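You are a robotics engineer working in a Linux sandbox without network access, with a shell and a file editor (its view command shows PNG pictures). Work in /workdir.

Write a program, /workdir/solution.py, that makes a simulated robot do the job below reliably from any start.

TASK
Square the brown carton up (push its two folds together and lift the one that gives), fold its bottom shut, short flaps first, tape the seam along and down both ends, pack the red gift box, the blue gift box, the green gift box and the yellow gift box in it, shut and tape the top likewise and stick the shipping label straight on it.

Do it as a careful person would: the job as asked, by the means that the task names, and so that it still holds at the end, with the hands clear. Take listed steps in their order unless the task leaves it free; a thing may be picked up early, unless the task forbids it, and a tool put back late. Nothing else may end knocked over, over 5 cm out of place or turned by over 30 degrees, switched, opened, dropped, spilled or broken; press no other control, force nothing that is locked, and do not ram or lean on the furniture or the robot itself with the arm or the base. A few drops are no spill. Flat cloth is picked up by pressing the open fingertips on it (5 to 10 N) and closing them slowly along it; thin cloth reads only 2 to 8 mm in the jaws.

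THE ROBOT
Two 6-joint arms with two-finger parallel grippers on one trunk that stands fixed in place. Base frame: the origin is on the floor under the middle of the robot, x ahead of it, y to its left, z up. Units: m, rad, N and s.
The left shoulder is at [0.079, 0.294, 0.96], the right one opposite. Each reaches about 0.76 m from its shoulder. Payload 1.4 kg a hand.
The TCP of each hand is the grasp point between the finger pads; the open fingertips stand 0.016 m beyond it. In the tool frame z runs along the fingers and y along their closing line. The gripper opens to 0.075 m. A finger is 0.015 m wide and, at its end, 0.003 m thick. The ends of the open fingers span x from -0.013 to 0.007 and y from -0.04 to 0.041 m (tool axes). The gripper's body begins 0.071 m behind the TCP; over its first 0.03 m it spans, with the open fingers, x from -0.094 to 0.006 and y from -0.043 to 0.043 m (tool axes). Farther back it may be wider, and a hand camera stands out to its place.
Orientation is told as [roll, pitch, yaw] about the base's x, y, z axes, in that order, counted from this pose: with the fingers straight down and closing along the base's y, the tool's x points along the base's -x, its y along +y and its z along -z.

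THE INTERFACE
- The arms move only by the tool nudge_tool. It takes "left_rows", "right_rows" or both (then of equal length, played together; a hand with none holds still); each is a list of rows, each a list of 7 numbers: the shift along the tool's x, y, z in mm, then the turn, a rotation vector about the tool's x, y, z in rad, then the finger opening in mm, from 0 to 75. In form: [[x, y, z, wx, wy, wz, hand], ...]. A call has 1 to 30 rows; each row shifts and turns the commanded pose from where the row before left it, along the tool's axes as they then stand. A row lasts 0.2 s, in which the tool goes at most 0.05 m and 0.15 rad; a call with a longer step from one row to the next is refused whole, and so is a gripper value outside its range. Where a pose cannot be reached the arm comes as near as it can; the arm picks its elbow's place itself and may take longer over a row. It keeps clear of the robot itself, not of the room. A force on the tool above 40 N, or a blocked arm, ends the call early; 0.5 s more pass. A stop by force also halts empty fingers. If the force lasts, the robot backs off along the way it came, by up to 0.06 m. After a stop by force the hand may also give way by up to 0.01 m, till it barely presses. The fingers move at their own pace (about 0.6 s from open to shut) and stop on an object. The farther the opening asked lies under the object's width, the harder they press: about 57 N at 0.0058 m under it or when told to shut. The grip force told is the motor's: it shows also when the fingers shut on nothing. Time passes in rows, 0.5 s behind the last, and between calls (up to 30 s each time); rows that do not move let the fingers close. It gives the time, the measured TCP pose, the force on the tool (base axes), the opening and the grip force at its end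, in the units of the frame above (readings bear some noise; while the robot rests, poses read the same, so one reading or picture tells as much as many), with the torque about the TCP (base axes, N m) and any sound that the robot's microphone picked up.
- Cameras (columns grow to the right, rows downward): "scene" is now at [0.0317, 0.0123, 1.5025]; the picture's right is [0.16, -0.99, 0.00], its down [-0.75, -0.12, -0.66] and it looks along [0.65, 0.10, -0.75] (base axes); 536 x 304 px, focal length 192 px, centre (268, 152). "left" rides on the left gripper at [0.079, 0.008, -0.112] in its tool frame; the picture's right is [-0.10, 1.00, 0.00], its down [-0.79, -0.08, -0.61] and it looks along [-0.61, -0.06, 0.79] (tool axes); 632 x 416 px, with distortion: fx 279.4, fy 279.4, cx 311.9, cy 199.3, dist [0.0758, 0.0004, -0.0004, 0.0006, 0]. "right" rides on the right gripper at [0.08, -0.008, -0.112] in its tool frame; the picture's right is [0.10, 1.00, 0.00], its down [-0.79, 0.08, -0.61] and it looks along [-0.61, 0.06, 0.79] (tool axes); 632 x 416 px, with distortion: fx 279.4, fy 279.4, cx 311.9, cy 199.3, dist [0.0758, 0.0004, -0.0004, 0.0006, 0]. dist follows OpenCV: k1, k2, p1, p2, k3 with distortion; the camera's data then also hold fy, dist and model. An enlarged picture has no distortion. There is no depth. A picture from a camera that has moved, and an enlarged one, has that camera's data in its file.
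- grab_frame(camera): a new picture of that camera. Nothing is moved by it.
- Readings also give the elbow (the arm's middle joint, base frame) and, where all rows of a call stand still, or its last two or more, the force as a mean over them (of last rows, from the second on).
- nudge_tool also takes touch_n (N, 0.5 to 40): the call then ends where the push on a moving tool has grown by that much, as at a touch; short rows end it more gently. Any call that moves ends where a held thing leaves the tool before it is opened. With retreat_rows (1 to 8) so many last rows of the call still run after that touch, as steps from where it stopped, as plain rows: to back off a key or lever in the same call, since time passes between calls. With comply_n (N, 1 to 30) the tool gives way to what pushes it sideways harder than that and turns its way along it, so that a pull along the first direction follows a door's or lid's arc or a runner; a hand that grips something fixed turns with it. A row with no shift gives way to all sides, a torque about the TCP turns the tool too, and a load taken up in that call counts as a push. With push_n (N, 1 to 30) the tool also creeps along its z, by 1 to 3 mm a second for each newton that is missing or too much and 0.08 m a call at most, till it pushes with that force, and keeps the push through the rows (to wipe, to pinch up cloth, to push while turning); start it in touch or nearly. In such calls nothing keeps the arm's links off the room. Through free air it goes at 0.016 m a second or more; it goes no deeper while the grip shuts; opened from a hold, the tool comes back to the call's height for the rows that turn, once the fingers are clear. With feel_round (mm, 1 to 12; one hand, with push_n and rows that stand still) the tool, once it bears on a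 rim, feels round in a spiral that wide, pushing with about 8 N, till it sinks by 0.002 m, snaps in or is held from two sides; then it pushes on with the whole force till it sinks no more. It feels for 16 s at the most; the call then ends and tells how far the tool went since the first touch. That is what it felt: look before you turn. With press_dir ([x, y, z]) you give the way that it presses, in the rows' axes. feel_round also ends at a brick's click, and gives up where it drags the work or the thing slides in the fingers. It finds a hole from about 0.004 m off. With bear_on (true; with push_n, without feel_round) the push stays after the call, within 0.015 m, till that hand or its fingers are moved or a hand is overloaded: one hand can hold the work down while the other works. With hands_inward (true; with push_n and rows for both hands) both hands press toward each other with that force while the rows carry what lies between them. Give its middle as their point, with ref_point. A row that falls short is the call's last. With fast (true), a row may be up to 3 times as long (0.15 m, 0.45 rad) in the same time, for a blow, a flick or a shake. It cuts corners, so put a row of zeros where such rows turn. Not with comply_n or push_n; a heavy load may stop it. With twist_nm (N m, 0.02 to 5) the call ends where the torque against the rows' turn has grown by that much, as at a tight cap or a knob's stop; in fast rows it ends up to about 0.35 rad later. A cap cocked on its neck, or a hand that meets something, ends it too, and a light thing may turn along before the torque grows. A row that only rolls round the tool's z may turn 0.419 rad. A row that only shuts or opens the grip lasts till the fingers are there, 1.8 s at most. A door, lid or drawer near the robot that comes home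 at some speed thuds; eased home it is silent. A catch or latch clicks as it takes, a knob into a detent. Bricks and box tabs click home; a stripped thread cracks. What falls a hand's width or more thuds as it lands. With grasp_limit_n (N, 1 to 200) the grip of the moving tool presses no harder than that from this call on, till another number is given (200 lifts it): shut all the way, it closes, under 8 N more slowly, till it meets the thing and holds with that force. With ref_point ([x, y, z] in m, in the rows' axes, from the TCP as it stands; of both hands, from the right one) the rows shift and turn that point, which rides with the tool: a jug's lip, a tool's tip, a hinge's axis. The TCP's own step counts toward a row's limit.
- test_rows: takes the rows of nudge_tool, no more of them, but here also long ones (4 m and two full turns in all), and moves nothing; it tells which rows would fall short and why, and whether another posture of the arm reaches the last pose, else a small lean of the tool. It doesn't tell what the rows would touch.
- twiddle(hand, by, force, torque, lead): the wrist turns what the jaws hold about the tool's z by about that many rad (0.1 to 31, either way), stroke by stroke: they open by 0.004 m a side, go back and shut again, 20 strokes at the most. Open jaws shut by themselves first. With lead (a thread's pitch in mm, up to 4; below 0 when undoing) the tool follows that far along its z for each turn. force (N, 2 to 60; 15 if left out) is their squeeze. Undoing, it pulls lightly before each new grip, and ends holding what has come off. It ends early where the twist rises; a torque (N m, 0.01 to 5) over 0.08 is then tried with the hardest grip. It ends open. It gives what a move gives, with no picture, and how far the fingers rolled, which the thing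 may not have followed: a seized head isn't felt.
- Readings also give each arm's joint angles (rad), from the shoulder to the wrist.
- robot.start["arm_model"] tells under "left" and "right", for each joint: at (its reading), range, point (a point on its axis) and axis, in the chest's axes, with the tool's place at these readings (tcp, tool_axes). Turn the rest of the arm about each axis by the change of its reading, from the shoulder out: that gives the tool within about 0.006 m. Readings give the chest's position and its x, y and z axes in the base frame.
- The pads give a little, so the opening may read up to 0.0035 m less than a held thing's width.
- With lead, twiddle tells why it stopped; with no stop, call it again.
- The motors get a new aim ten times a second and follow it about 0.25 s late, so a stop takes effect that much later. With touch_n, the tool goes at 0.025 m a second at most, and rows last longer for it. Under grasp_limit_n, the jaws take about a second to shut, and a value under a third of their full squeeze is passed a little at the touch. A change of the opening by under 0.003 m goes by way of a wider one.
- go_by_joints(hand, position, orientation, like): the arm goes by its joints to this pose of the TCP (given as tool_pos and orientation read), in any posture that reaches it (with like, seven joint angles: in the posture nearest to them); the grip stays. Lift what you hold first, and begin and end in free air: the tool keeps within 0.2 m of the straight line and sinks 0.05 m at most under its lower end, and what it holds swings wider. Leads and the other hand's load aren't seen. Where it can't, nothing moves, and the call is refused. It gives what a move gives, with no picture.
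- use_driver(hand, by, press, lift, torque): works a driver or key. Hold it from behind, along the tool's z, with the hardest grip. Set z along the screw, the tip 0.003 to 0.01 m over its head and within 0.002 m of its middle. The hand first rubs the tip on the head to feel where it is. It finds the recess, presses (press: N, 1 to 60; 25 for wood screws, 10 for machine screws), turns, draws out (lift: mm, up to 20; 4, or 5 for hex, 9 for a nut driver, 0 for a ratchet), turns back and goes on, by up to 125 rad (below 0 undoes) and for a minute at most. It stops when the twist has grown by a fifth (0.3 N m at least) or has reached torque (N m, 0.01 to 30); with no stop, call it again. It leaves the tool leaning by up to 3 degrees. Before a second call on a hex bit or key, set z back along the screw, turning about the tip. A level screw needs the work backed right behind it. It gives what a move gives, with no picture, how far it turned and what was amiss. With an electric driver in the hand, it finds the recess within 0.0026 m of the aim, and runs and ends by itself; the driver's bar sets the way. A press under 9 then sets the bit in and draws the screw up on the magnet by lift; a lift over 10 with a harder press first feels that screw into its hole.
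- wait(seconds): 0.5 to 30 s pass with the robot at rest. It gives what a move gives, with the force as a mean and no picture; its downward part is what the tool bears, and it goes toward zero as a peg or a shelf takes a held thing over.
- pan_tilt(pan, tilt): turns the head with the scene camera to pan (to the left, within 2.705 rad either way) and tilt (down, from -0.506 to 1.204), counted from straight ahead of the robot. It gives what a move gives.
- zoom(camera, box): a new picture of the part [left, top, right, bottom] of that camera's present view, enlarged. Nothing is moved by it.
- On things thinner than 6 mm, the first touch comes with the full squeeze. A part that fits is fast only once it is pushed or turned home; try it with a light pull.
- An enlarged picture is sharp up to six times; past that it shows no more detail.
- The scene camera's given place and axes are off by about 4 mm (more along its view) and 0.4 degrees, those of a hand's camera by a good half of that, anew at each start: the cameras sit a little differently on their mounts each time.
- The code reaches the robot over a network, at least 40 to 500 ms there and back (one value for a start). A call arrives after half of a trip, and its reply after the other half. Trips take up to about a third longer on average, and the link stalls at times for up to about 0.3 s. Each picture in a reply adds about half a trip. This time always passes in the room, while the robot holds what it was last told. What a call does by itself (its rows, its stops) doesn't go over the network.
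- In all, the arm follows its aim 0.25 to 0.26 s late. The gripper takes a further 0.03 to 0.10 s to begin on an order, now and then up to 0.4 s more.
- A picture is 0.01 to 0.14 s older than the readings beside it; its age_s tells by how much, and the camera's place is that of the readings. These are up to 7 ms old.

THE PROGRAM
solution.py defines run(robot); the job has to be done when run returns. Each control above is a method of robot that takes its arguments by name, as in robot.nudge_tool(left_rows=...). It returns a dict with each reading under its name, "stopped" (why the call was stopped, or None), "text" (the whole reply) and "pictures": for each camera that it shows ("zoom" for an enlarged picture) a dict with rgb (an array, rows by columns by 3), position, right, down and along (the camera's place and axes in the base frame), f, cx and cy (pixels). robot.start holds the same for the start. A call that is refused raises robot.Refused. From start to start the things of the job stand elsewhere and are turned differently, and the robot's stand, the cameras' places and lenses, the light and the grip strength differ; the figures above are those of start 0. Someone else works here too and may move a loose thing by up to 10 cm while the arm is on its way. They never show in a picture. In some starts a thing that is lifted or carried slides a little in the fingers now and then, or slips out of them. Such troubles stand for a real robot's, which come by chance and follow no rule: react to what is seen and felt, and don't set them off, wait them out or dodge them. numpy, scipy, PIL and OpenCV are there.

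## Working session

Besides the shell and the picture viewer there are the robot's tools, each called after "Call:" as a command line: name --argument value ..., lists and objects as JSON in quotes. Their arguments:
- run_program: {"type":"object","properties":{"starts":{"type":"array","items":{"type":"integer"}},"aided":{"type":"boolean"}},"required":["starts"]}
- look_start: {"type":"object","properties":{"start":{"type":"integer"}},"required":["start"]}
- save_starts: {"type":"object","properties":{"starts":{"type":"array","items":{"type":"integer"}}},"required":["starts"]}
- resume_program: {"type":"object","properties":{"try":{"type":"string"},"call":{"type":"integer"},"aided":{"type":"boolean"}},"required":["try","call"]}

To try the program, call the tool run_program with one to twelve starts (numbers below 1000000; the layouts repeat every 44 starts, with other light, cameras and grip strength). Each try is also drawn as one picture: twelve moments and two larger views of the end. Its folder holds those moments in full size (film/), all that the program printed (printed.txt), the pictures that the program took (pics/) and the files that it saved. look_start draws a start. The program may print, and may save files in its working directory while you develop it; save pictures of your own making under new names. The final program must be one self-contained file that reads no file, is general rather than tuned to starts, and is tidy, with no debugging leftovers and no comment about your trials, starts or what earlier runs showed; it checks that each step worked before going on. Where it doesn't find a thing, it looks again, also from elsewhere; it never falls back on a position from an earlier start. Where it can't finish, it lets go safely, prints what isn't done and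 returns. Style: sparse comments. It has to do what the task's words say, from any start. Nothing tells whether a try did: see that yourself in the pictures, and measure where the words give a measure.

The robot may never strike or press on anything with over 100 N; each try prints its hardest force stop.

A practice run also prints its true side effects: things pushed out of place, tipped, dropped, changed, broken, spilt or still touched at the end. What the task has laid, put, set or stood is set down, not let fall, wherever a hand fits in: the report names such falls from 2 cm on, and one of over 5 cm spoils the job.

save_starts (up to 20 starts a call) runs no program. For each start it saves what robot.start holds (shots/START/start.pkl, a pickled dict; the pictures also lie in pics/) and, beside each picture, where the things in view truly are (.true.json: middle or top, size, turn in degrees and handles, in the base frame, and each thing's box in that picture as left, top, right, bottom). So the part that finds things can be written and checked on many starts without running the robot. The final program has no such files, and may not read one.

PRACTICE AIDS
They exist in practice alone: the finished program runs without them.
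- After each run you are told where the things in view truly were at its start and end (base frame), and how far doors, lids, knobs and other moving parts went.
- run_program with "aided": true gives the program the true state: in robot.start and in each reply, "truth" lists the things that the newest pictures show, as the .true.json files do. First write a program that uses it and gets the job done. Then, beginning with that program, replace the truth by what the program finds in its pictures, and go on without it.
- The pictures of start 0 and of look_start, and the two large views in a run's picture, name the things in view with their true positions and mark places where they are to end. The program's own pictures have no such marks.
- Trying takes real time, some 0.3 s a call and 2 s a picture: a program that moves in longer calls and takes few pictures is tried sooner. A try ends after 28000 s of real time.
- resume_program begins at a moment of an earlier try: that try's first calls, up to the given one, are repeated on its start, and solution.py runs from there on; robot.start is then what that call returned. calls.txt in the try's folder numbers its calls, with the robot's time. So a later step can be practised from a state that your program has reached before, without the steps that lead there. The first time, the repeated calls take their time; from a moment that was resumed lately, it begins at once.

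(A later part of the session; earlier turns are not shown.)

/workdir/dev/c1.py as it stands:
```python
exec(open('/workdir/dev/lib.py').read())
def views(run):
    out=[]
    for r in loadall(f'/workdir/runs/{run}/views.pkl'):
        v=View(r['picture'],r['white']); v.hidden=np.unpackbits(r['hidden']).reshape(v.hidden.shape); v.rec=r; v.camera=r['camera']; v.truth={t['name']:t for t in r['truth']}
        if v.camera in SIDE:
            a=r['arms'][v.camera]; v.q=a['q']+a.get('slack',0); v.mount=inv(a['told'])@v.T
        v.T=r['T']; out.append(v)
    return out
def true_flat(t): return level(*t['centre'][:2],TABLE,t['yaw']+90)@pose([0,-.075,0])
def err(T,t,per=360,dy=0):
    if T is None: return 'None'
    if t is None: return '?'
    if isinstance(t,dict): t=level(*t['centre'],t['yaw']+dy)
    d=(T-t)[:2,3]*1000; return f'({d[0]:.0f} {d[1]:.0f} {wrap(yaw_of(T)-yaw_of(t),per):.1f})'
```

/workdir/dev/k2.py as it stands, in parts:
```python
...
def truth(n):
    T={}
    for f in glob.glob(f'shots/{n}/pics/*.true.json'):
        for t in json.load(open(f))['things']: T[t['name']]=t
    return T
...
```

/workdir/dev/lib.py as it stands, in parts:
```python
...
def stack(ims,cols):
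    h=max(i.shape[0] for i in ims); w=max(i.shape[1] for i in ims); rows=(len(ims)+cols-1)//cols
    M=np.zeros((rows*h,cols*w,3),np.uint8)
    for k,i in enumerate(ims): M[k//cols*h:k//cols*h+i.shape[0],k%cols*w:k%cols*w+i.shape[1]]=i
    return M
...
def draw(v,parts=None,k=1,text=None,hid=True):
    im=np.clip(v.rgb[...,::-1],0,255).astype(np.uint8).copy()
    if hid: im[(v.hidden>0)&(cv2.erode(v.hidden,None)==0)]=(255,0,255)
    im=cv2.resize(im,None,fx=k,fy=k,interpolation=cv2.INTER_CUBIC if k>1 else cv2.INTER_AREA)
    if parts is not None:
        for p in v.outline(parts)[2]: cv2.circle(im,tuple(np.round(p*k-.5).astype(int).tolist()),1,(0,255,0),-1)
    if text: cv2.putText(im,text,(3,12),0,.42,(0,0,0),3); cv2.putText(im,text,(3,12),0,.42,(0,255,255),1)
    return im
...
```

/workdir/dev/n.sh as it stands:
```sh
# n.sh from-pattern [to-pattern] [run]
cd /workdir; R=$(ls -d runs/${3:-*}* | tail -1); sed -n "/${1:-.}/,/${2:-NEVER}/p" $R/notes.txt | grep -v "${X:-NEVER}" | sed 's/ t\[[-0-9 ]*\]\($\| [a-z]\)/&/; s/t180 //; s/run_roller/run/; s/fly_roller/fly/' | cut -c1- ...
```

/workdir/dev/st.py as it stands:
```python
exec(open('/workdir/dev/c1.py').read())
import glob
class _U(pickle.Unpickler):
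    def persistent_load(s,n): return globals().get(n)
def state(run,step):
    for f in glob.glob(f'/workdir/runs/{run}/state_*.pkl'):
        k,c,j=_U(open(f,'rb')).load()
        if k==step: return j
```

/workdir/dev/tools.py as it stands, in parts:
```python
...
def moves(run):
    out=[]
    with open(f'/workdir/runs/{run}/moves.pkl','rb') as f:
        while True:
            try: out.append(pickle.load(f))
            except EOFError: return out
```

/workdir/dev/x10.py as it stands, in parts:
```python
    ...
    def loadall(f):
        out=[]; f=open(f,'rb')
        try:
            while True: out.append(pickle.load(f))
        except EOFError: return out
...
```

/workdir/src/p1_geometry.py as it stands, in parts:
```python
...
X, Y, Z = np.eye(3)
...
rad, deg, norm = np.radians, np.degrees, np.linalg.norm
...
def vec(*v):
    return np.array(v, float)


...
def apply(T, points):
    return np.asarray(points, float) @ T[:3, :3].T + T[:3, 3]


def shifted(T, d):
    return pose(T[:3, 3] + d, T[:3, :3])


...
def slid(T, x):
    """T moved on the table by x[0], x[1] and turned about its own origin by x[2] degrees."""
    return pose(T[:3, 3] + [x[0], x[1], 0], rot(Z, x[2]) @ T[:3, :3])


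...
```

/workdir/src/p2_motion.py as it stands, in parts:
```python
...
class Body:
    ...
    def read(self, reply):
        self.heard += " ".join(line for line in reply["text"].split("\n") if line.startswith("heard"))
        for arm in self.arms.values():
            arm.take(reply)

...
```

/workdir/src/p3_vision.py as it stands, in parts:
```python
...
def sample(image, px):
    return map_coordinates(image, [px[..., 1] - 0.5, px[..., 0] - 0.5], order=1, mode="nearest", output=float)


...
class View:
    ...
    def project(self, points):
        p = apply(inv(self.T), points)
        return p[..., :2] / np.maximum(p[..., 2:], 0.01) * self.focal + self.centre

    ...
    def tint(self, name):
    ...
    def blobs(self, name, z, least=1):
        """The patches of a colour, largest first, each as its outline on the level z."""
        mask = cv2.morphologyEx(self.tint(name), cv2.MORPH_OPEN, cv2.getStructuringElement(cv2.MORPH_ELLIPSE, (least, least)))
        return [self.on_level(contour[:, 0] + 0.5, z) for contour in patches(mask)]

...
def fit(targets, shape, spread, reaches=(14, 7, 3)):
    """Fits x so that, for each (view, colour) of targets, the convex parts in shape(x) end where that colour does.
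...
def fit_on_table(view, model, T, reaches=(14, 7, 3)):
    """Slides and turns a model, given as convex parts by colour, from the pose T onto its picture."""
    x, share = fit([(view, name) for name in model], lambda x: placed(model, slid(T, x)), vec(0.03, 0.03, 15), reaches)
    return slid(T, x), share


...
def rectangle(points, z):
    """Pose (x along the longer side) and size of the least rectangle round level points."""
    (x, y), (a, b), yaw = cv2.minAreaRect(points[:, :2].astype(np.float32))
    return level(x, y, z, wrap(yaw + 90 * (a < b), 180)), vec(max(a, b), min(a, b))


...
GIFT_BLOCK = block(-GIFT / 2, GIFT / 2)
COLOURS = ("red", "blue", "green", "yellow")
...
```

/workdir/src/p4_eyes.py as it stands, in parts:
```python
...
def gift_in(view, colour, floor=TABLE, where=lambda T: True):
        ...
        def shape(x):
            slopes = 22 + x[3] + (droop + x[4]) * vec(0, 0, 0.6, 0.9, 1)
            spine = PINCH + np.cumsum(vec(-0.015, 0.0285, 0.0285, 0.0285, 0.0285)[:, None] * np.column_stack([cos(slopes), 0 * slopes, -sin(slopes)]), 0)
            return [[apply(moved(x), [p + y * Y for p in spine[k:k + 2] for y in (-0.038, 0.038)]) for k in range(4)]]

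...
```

View /tmp/a.png

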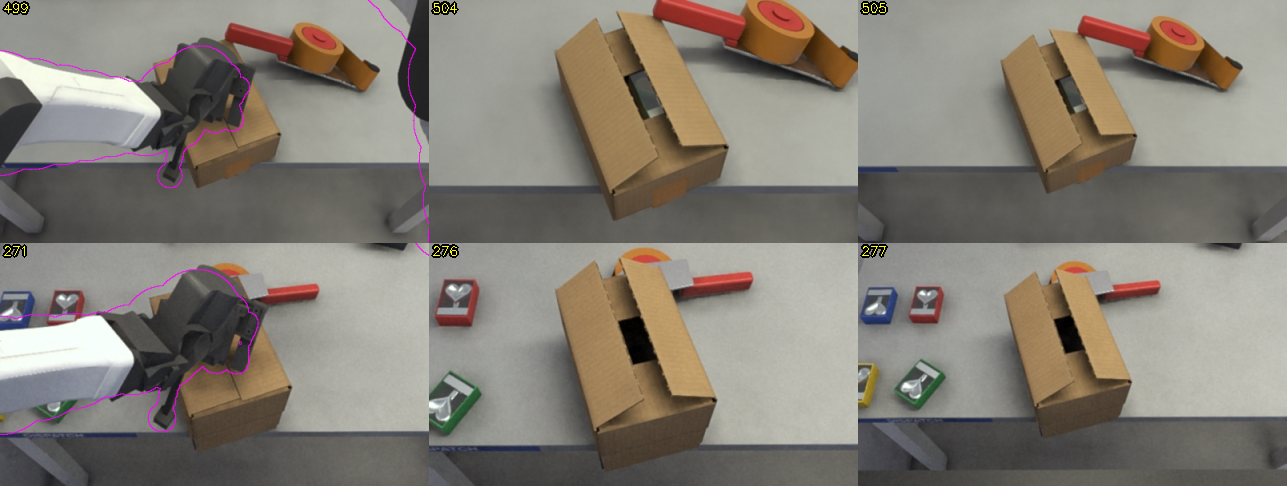

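```bash
cd /workdir && for r in 60 67; do grep -B7 -A12 -m1 "passed its limit" runs/061_start$r/notes.txt | cut -c1-150; echo; done; grep -c "left the tool" runs/061*/notes.txt | cut -c15- | tr '\n' ' '
```

```text
 #166 raise_fold:1241 l(414 135 762) e(-5 1 -3) F(-1 0 -1) w0 r(413 -275 763) e(-5 1 -2) F(-1 1 -1) w11 B(423 -64 732) y81 t102 w2
 #167 raise_fold:1242 l(416 135 740) e(-4 1 0) F(-1 1 7) w0 r(414 -276 745) e(-3 0 3) F(-1 -2 7) w11 B(423 -64 732) y81 t102 w2
 #168 raise_fold:1244 l(417 117 742) e(-2 -0 0) F(-3 3 1) w0 r(416 -261 745) e(-2 1 1) F(2 -3 -1) w11 B(423 -65 732) y81 t102 w2
 #169 raise_fold:1246 l(418 118 739) e(-1 1 -1) F(-4 3 14) w0 B(423 -65 732) y81 t102 w2
 #170 raise_fold:1247 l(418 118 739) e(-2 1 -1) F(-1 6 15) w0 r(416 -259 746) e(-2 4 1) F(3 -7 1) w11 B(423 -65 732) y81 t102 w2
 #171 raise_fold:1250 l(416 115 740) e(-3 -2 0) F(-2 17 15) w0 r(416 -254 747) e(-2 5 2) F(2 -22 0) w10 B(423 -65 732) y81 t102 w2
 #172 raise_fold:1252 l(416 115 740) e(-3 -2 0) F(-2 13 16) w0 r(417 -249 785) e(-1 2 -2) F(-1 -16 1) w10 B(425 -62 754) y86 t97 w17
   > stopped in row 4 (left hand): the force on the tool passed its limit at 40 N (the readings are from after the stop); the commanded pose is now th
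FAILED square the carton Trouble('a move was stopped (stopped in row 4 (left hand): the force on the tool passed its limit at 40 N (the readings are f
 #177 withdraw:1881 l(418 115 743) e(-1 -4 3) F(-0 0 2) w14 B(426 -72 764) y86 t97 w20
 #178 withdraw:1881 r(419 -267 795) e(-0 -7 -2) F(0 -2 0) w26 B(426 -72 765) y86 t96 w20
 #179 withdraw:1884 l(416 132 794) e(-3 -3 -1) F(-1 -0 -2) w15 r(416 -277 850) e(-2 -2 -3) F(-0 1 -2) w26 B(423 -74 732) y82 t102 w2
 #180 park:920 l(345 361 1170) e(0 1 5) F(0 -0 -2) w15 r(346 -360 1168) e(0 0 3) F(1 0 -1) w26 
   tube (419 -76 740) 1 open 3 | 
   found carton (420 -79 740) 1
 #183 raise_fold:1241 l(411 126 760) e(-6 2 -5) F(0 0 -1) w0 r(416 -285 761) e(-7 0 -4) F(-1 1 -0) w11 B(423 -74 732) y82 t102 w2
 #184 raise_fold:1242 l(412 126 740) e(-5 1 -0) F(-1 2 6) w0 r(420 -286 745) e(-3 -0 3) F(-2 -1 8) w11 B(423 -74 732) y82 t102 w2
 #185 raise_fold:1244 l(417 107 741) e(-0 -1 -1) F(-3 2 1) w0 r(422 -272 745) e(-0 0 1) F(4 -2 1) w11 B(423 -76 733) y83 t102 w2
 #186 raise_fold:1246 l(417 108 738) e(-0 2 -2) F(-4 3 14) w0 B(423 -76 733) y83 t102 w2
 #187 raise_fold:1247 l(417 108 738) e(-0 2 -2) F(-4 6 15) w0 r(422 -270 746) e(-1 3 1) F(2 -7 -1) w10 B(423 -75 733) y83 t102 w2

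 #153 raise_fold:1241 l(413 129 761) e(-5 2 -4) F(0 -0 0) w0 r(409 -284 762) e(-6 -1 -3) F(-1 -0 -1) w11 B(417 -65 710) y-0 t90 w2
 #154 raise_fold:1242 l(411 129 743) e(-6 2 3) F(0 3 9) w0 r(411 -284 744) e(-5 -1 2) F(0 -2 6) w11 B(417 -65 710) y-0 t90 w2
 #155 raise_fold:1244 l(417 110 745) e(-0 -0 0) F(-4 2 2) w0 r(415 -269 745) e(0 1 1) F(3 -2 -0) w11 B(417 -66 710) y-1 t90 w2
 #156 raise_fold:1246 l(417 111 743) e(-0 1 -1) F(-1 3 12) w0 B(417 -66 710) y-1 t90 w2
 #157 raise_fold:1247 l(417 110 742) e(-0 1 -1) F(-3 6 15) w0 r(415 -267 745) e(-0 3 2) F(2 -7 0) w10 B(417 -66 710) y-1 t90 w2
 #158 raise_fold:1250 l(416 107 743) e(-1 -2 -0) F(-2 16 14) w0 r(415 -262 747) e(-0 5 3) F(2 -20 1) w9 B(417 -66 710) y-1 t90 w2
 #159 raise_fold:1252 l(416 107 743) e(-1 -2 -0) F(-1 13 15) w0 r(414 -257 784) e(-1 1 -4) F(-1 -16 1) w10 B(417 -67 735) y89 t90 w17
   > stopped in row 4 (left hand): the force on the tool passed its limit at 40 N (the readings are from after the stop); the commanded pose is now th
FAILED square the carton Trouble('a move was stopped (stopped in row 4 (left hand): the force on the tool passed its limit at 40 N (the readings are f
 #164 withdraw:1881 l(417 106 747) e(0 -3 4) F(0 0 2) w14 B(416 -79 766) y86 t96 w22
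 #165 withdraw:1881 r(415 -273 796) e(-1 -6 -2) F(0 -3 0) w25 B(416 -79 767) y86 t96 w23
 #166 withdraw:1884 l(418 123 798) e(1 -4 1) F(-1 0 -1) w15 r(414 -284 850) e(-2 -3 -4) F(-1 0 -2) w26 B(413 -81 732) y81 t102 w2
 #167 park:920 l(347 361 1170) e(2 1 5) F(1 -0 -0) w15 r(345 -357 1167) e(-0 3 3) F(0 1 -1) w26 
   tube (415 -83 740) 0 open 3 | 
   found carton (416 -86 740) 0
 #170 bring_flat:1215 l(407 15 773) e(-9 6 -7) F(0 0 1) w0 r(406 -183 775) e(-9 -2 -5) F(0 -0 1) w0 B(416 -75 710) y-0 t90 w2
 #171 bring_flat:1216 l(408 14 755) e(-8 5 0) F(-1 2 7) w0 r(408 -183 755) e(-8 -1 1) F(-0 -2 6) w0 B(416 -75 710) y0 t90 w2
 #172 bring_flat:1218 l(409 17 753) e(-1 -5 -2) F(2 -3 4) w0 r(408 -181 755) e(-2 -6 -0) F(2 -4 6) w0 B(416 -75 710) y-0 t90 w2
 #173 bring_flat:1218 l(413 34 754) e(-0 -0 -0) F(2 -3 3) w0 r(410 -162 755) e(-4 -1 -0) F(-4 -3 6) w0 B(419 -58 710) y-0 t90 w2
 #174 bring_flat:1218 l(413 34 754) e(0 3 -0) F(-1 0 3) w0 r(411 -162 755) e(-5 3 0) F(-4 -2 5) w0 B(419 -58 710) y-0 t90 w2

21/notes.txt:3 22/notes.txt:0 29/notes.txt:0 30/notes.txt:0 55/notes.txt:1 60/notes.txt:0 64/notes.txt:0 67/notes.txt:1 70/notes.txt:0 71/notes.txt:0 
```

```bash
cd /workdir && X="zzz" W=140 bash dev/n.sh "== 12" "FAILED" 061_start60 | sed 's/ b\[.*//' | head -30; grep "yellow\|^== " runs/061_start22/notes.txt | head -20 | cut -c1-80
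```

```text
== 12 pack the blue gift box @398 782s
 #399 park:920 l(345 356 1162) e(-1 -4 -2) F(2 -1 1) w75 B(389 42 787) y89 t0 w89
   box True (382 41 787) 89  (-1 1 -0 1) | B(389 42 787) y89 t0 w89
   found blue gift box (543 512 756) 0
 #402 pick:1061 l(526 506 820) e(-5 -6 -9) F(1 0 1) w75 B(389 42 787) y89 t0 w89
   found blue gift box (543 512 756) 0
 #405 pick:1068 l(530 507 785) e(-2 -5 -4) F(1 1 0) w75 B(389 42 787) y89 t0 w89
 #406 pick:1069 l(530 507 785) e(-2 -5 -4) F(0 -1 0) w75 B(389 42 787) y89 t0 w89
 #407 pick:1069 l(530 507 785) e(-2 -5 -4) F(2 1 -1) w75 B(389 42 787) y89 t0 w89
 #408 pick:1070 l(530 511 769) e(-1 -1 10) F(-1 -0 5) w75 B(389 42 787) y89 t0 w89
 #409 pick:1072 l(530 511 768) e(-1 -1 9) F(-1 -1 0) w55 B(389 42 787) y89 t0 w89
 #410 pick:1075 l(528 511 804) e(-4 -1 -7) F(1 -1 -2) w55 B(389 42 787) y89 t0 w89
 #411 stow:1155 l(382 -10 952) e(1 0 -4) F(1 -1 -1) w55 r(63 29 0)t0 B(326 -176 787) y92 t0 w89
FAILED pack the blue gift box Trouble('the carton is no longer where it was') <lambda>:1863 pack:1187 stow:1156 confirm_box:972
== 0 find the things @0 0s
   found yellow gift box (469 145 756) -85
== 1 make room @68 98s
   found yellow gift box (341 402 756) 1
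== 2 square the carton @113 199s
== 3 stand it bottom up @154 287s
== 4 fold the bottom's short flaps @164 310s
== 5 turn the bottom's seam toward the robot @177 344s
== 6 fold the bottom's long flaps @188 370s
== 7 tape the bottom @214 442s
== 8 lay the tape gun down after the bottom @285 568s
== 9 turn the carton over @295 592s
== 10 turn it across @316 645s
== 11 pack the red gift box @327 672s
== 12 pack the blue gift box @347 708s
== 13 pack the green gift box @368 750s
== 14 pack the yellow gift box @389 792s
   found yellow gift box (341 402 756) 1
   found yellow gift box (402 452 756) 1
   found yellow gift box (401 451 756) 1
```

```bash
cd /workdir && grep -l "passed its limit" runs/0[56]*/notes.txt | tr '\n' ' '; echo; grep -A3 "pull" runs/061_start22/notes.txt | cut -c1-70 | head -8; cat > /tmp/e1.py <<'E'
exec(open('/workdir/dev/st.py').read())
run='061_start60'
for m in loadall(f'/workdir/runs/{run}/moves.pkl'):
    if 402<=m['call']<=411: print(m['call'],[(t['centre'],t['yaw'],t['tilt']) for t in m['truth'] if t['name']=='blue gift box'])
j=state(run,12); print(j.wall)
vs=[v for v in views(run) if 401<=v.rec['call']<=412]
cv2.imwrite('/tmp/a.png',stack([draw(v,[apply(j.gifts['blue'],GIFT_BLOCK)],k=.8,text=str(v.rec['call'])) for v in vs],2))
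import re,collections
C=collections.Counter(); Z=[]
for r in sorted(os.listdir('/workdir/runs')):
    if r[:3] in('055','059','061'):
        L=open(f'/workdir/runs/{r}/notes.txt').read().split('\n')
        for a,b,c in zip(L,L[1:],L[2:]):
            if 'pick:' in a and 'found' in b and 'pick:' in c: C[b.split()[1]]+=1
            if 'pick:' in a and 'w75' in a and 'pick:' in b and 'w75' not in b: Z.append(int(re.search(r'e\(\S+ \S+ (\S+)\)',a)[1]))
print(C,sorted(collections.Counter(Z).items()))
E
rm -f /tmp/a.png; python3 /tmp/e1.py
```

```text
runs/051_start8/notes.txt runs/052_start16/notes.txt runs/053_start10/notes.txt runs/053_start17/notes.txt runs/055_start14/notes.txt runs/059_start29/notes.txt runs/061_start60/notes.txt runs/061_start67/notes.txt 
 #85 pull:1129 l(667 11 797) e(-3 5 -12) F(4 -2 -1) w0 B(437 -156 722)
 #86 pull:1130 l(674 8 782) e(4 2 3) F(-4 1 8) w0 B(437 -156 722) y16 
 #87 pull:1131 l(523 80 749) e(-21 13 -31) F(3 -2 -1) w0 B(441 -157 71
   found green gift box (671 6 756) -41
 #92 pull:1129 l(714 -22 787) e(-2 6 -14) F(-1 -0 -2) w0 B(441 -157 71
 #93 pull:1130 l(723 -27 786) e(6 0 15) F(-1 0 1) w0 B(441 -157 717) y
 #94 pull:1131 l(596 33 786) e(6 -0 15) F(3 -1 0) w0 B(441 -157 717) y
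 #95 park:920 l(345 359 1164) e(-0 -1 -1) F(0 -1 -2) w0 
402 [([0.552, 0.514, 0.756], 90.0, 0)]
405 [([0.552, 0.514, 0.756], 90.0, 0)]
406 [([0.552, 0.514, 0.756], 90.0, 0)]
407 [([0.552, 0.514, 0.756], 90.0, 0)]
408 [([0.552, 0.517, 0.76], 90.0, 9)]
409 [([0.553, 0.511, 0.756], 92.0, 0)]
410 [([0.541, 0.508, 0.78], 91.0, 24)]
411 [([0.385, -0.023, 0.92], 1.0, 34)]
0.6330000000000002
Counter({'blue': 11, 'yellow': 1}) [(-9, 1), (-7, 3), (-6, 5), (-5, 11), (-4, 26), (-3, 33), (-2, 37), (-1, 35), (0, 15), (1, 5), (2, 4), (7, 1), (8, 1), (10, 2), (11, 4)]
```

View /tmp/a.png

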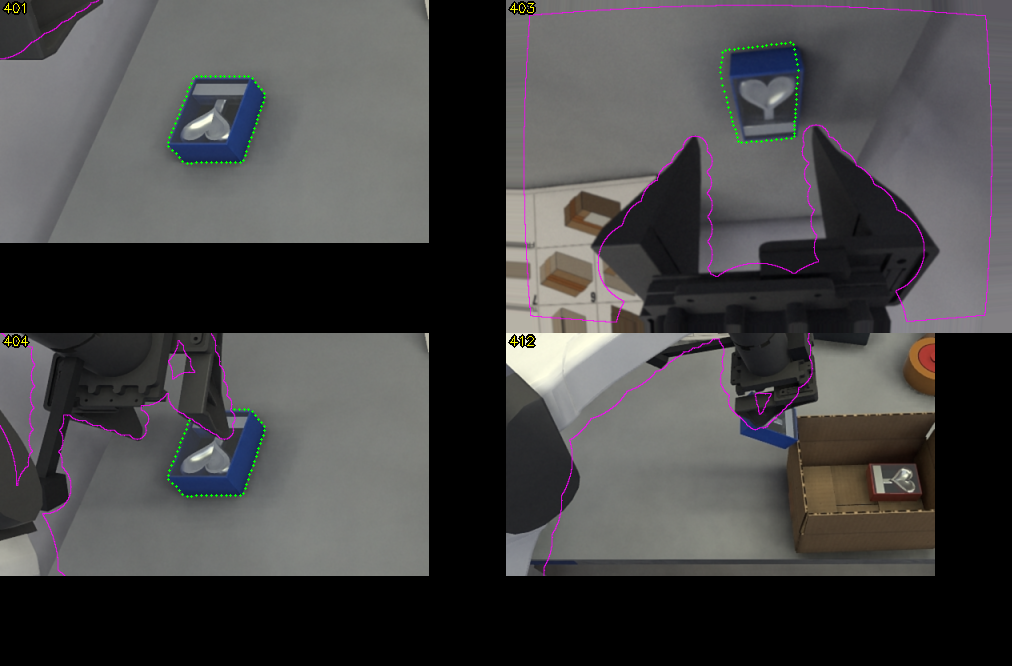

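```bash
cd /workdir && cat > dev/c23.py <<'E'
# hand camera on gifts
exec(open('/workdir/dev/st.py').read())
ims=[]; E=[]
for run in sorted(os.listdir('/workdir/runs')):
    if run[:3] not in sys.argv[1:]: continue
    for v in views(run):
        if v.camera=='left' and v.rec['by'].startswith('pick'):
            p=v.rec['arms']['left']['goal'][:2,3]
            G=[t for k,t in v.truth.items() if k.endswith('gift box') and k.split()[0] in COLOURS]
            if not G: continue
            t=min(G,key=lambda t:norm(t['centre'][:2]-p)); c=t['name'].split()[0]
            if norm(t['centre'][:2]-p)>.04: continue
            T=gift_in(v,c,where=lambda o:norm(o[:2,3]-t['centre'][:2])<.06)
            if T is None:
                im=draw(v,k=.5,text=run+' '+c); m=cv2.resize(v.tint('whole '+c)*120+v.tint(c)*120,im.shape[1::-1]); im[...,2]=np.maximum(im[...,2],m)
                im[...,1]=np.maximum(im[...,1],cv2.resize(v.tint('faint '+c)*160,im.shape[1::-1])); ims.append(im)
            else: E.append(norm(T[:2,3]-t['centre'][:2])*1000)
print(len(ims),len(E),np.percentile(E,(50,90,100)))
if ims: cv2.imwrite('/tmp/a.png',stack(ims[:8],4))
E
rm /tmp/a.png; python3 dev/c23.py 059 061; cat > /tmp/e1.py <<'E'
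exec(open('/workdir/dev/st.py').read())
vs=[v for v in views('061_start22') if 392<=v.rec['call']<=398]
a=cv2.imread('/tmp/a.png')
cv2.imwrite('/tmp/a.png',stack([a,stack([draw(v,k=.66,text=str(v.rec['call'])) for v in vs[:3]],3)],1)[:a.shape[0]+280])
E
python3 /tmp/e1.py
```

```text
11 127 [ 4.9264  8.2371 10.8664]
```

View /tmp/a.png

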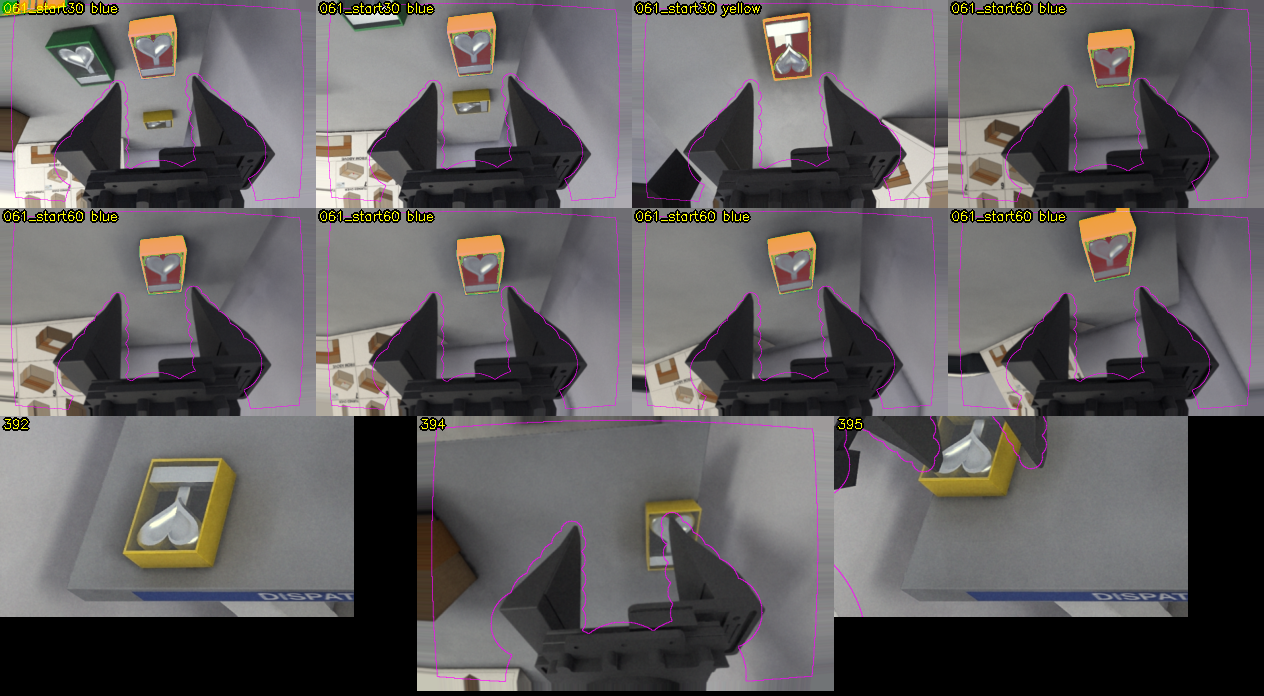

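```bash
cd /workdir && cat > /tmp/e1.py <<'E'
exec(open('/workdir/dev/st.py').read())
for run in ('061_start22','061_start21','061_start30','061_start67','061_start71','055_start13','055_start1','055_start3'):
    j=state(run,1); v=j.eyes.scene
    ys=np.arange(j.wall-.03,j.wall+.2,.004); P=np.array([[(x,y,0) for x in np.linspace(.2,.45,30)] for y in ys])
    L=sample(v.rgb.mean(2),v.project(P)); c=abs(np.median(L[4:]-L[:-4],axis=1))
    print(run,j.wall,round(ys[2+c.argmax()]-j.wall,3),round(c.max()))
v=[v for v in views('061_start60') if v.rec['call']==403][0]
for blob in v.blobs('whole blue',.756)[:2]:
    T,size=rectangle(blob,.756); print(size)
    print([(err(F,v.truth['blue gift box'],180,90),round(s,2)) for a in (0,45,90,135) for F,s in [fit_on_table(v,{'whole blue':[GIFT_BLOCK]},slid(T,(0,0,a)),(20,20,10,3))]])
    f=lambda x:shifted(slid(T,x),x[3]*Z)
    x,s=fit([(v,'whole blue')],lambda x:[[apply(f(x),GIFT_BLOCK)]],vec(.03,.03,15,.005),(20,20,10,3)); print(x,s,err(f(x),v.truth['blue gift box'],180,90))
E
python3 /tmp/e1.py
```

```text
061_start22 0.48600000000000004 0.118 2
061_start21 0.6420000000000001 0.142 2
061_start30 0.5880000000000001 0.122 1
061_start67 0.48600000000000004 -0.022 2
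061_start71 0.6330000000000002 0.142 2
055_start13 0.49500000000000005 0.186 1
055_start1 0.5430000000000001 0.106 1
055_start3 0.534 0.042 2
[0.1045 0.0612]
[('(-6 2 0.0)', np.float64(0.52)), ('(-7 0 47.6)', np.float64(0.09)), ('(-18 16 -89.6)', np.float64(0.38)), ('(-8 6 -48.1)', np.float64(0.13))]
[ 0.0015 -0.0002  0.0114 -0.0068] 0.9206349206349206 (-2 3 0.1)
```

```bash
cd /workdir && cat > /tmp/e1.py <<'E'
exec(open('/workdir/dev/st.py').read())
ims=[]
for run in ('061_start22','061_start21'):
    j=state(run,1); v=j.eyes.scene; im=draw(v,k=3)
    im=np.clip((im-60.)*2,0,255).astype(np.uint8)
    for d in (0,.05,.1):
        for p in v.project([(x,j.wall+d,0) for x in np.linspace(.2,.7,8)]): cv2.circle(im,tuple((p*3).astype(int).tolist()),2,(0,0,255),-1)
    ims.append(im[350:750,250:750])
f=cv2.imread(sorted(glob.glob('/workdir/runs/061_start22/film/*'))[-1]); print(f.shape, os.listdir('/workdir/runs/061_start22/film'))
ims.append(cv2.resize(f,None,fx=400/f.shape[0],fy=400/f.shape[0]))
cv2.imwrite('/tmp/a.png',np.hstack(ims))
E
rm /tmp/a.png; python3 /tmp/e1.py
```

```text
(400, 640, 3) ['06_293s.png', '08_533s.png', '03_95s.png', '11_841s.png', '04_136s.png', '09_631s.png', '02_76s.png', '10_739s.png', '00_0s.png', '05_185s.png', '07_410s.png', '01_33s.png']
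```

View /tmp/a.png

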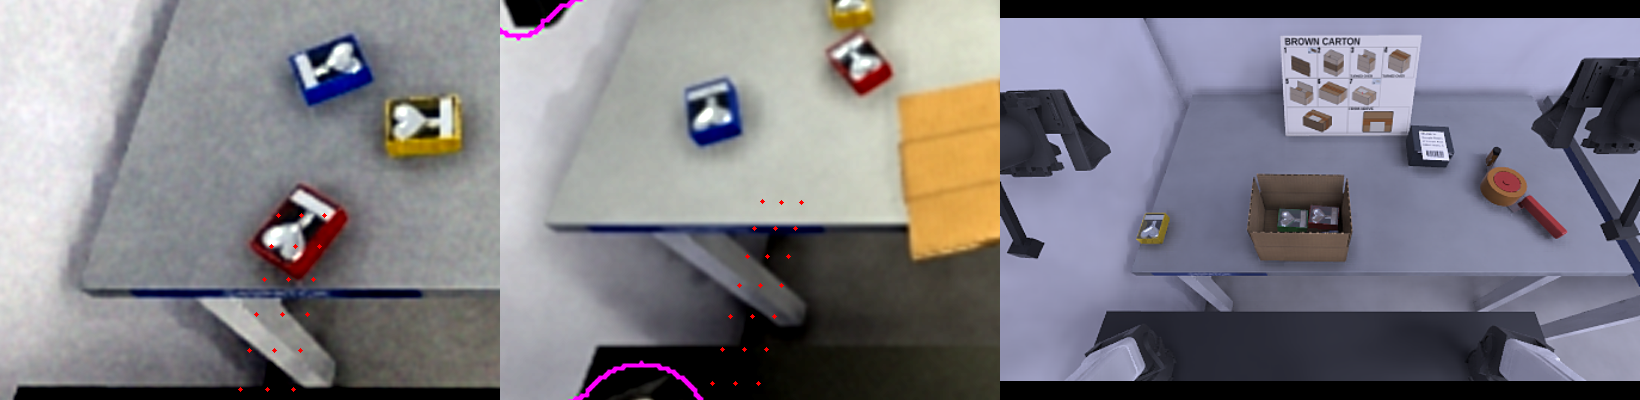

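```bash
cd /workdir && cat > /tmp/e1.py <<'E'
exec(open('/workdir/dev/st.py').read())
for run in ('061_start21','055_start3','061_start71','055_start18'):
    j=state(run,1); v=j.eyes.scene
    ys=np.arange(j.wall-.03,j.wall+.13,.01); x0=j.front*2-.3
    P=np.array([[(x,y,0) for x in np.linspace(.36,.4,6)] for y in ys])
    print(run,round(j.front,2),round(j.wall,3),np.round(sample(v.rgb.mean(2),v.project(P)).mean(1)))
E
python3 /tmp/e1.py
```

```text
061_start21 0.34 0.642 [64. 66. 64. 62. 59. 55. 52. 49. 47. 57. 70. 73. 78. 81. 83. 84. 85.]
055_start3 0.34 0.534 [56. 53. 49. 49. 50. 47. 44. 43. 41. 46. 63. 66. 71. 73. 73. 74. 75.]
061_start71 0.29 0.633 [85. 86. 89. 90. 90. 89. 88. 85. 81. 83. 85. 84. 83. 82. 81. 80. 80.]
055_start18 0.29 0.495 [125. 128. 134. 137. 135. 126. 116. 106.  95.  90.  92.  90.  95. 100. 105. 113.]
```

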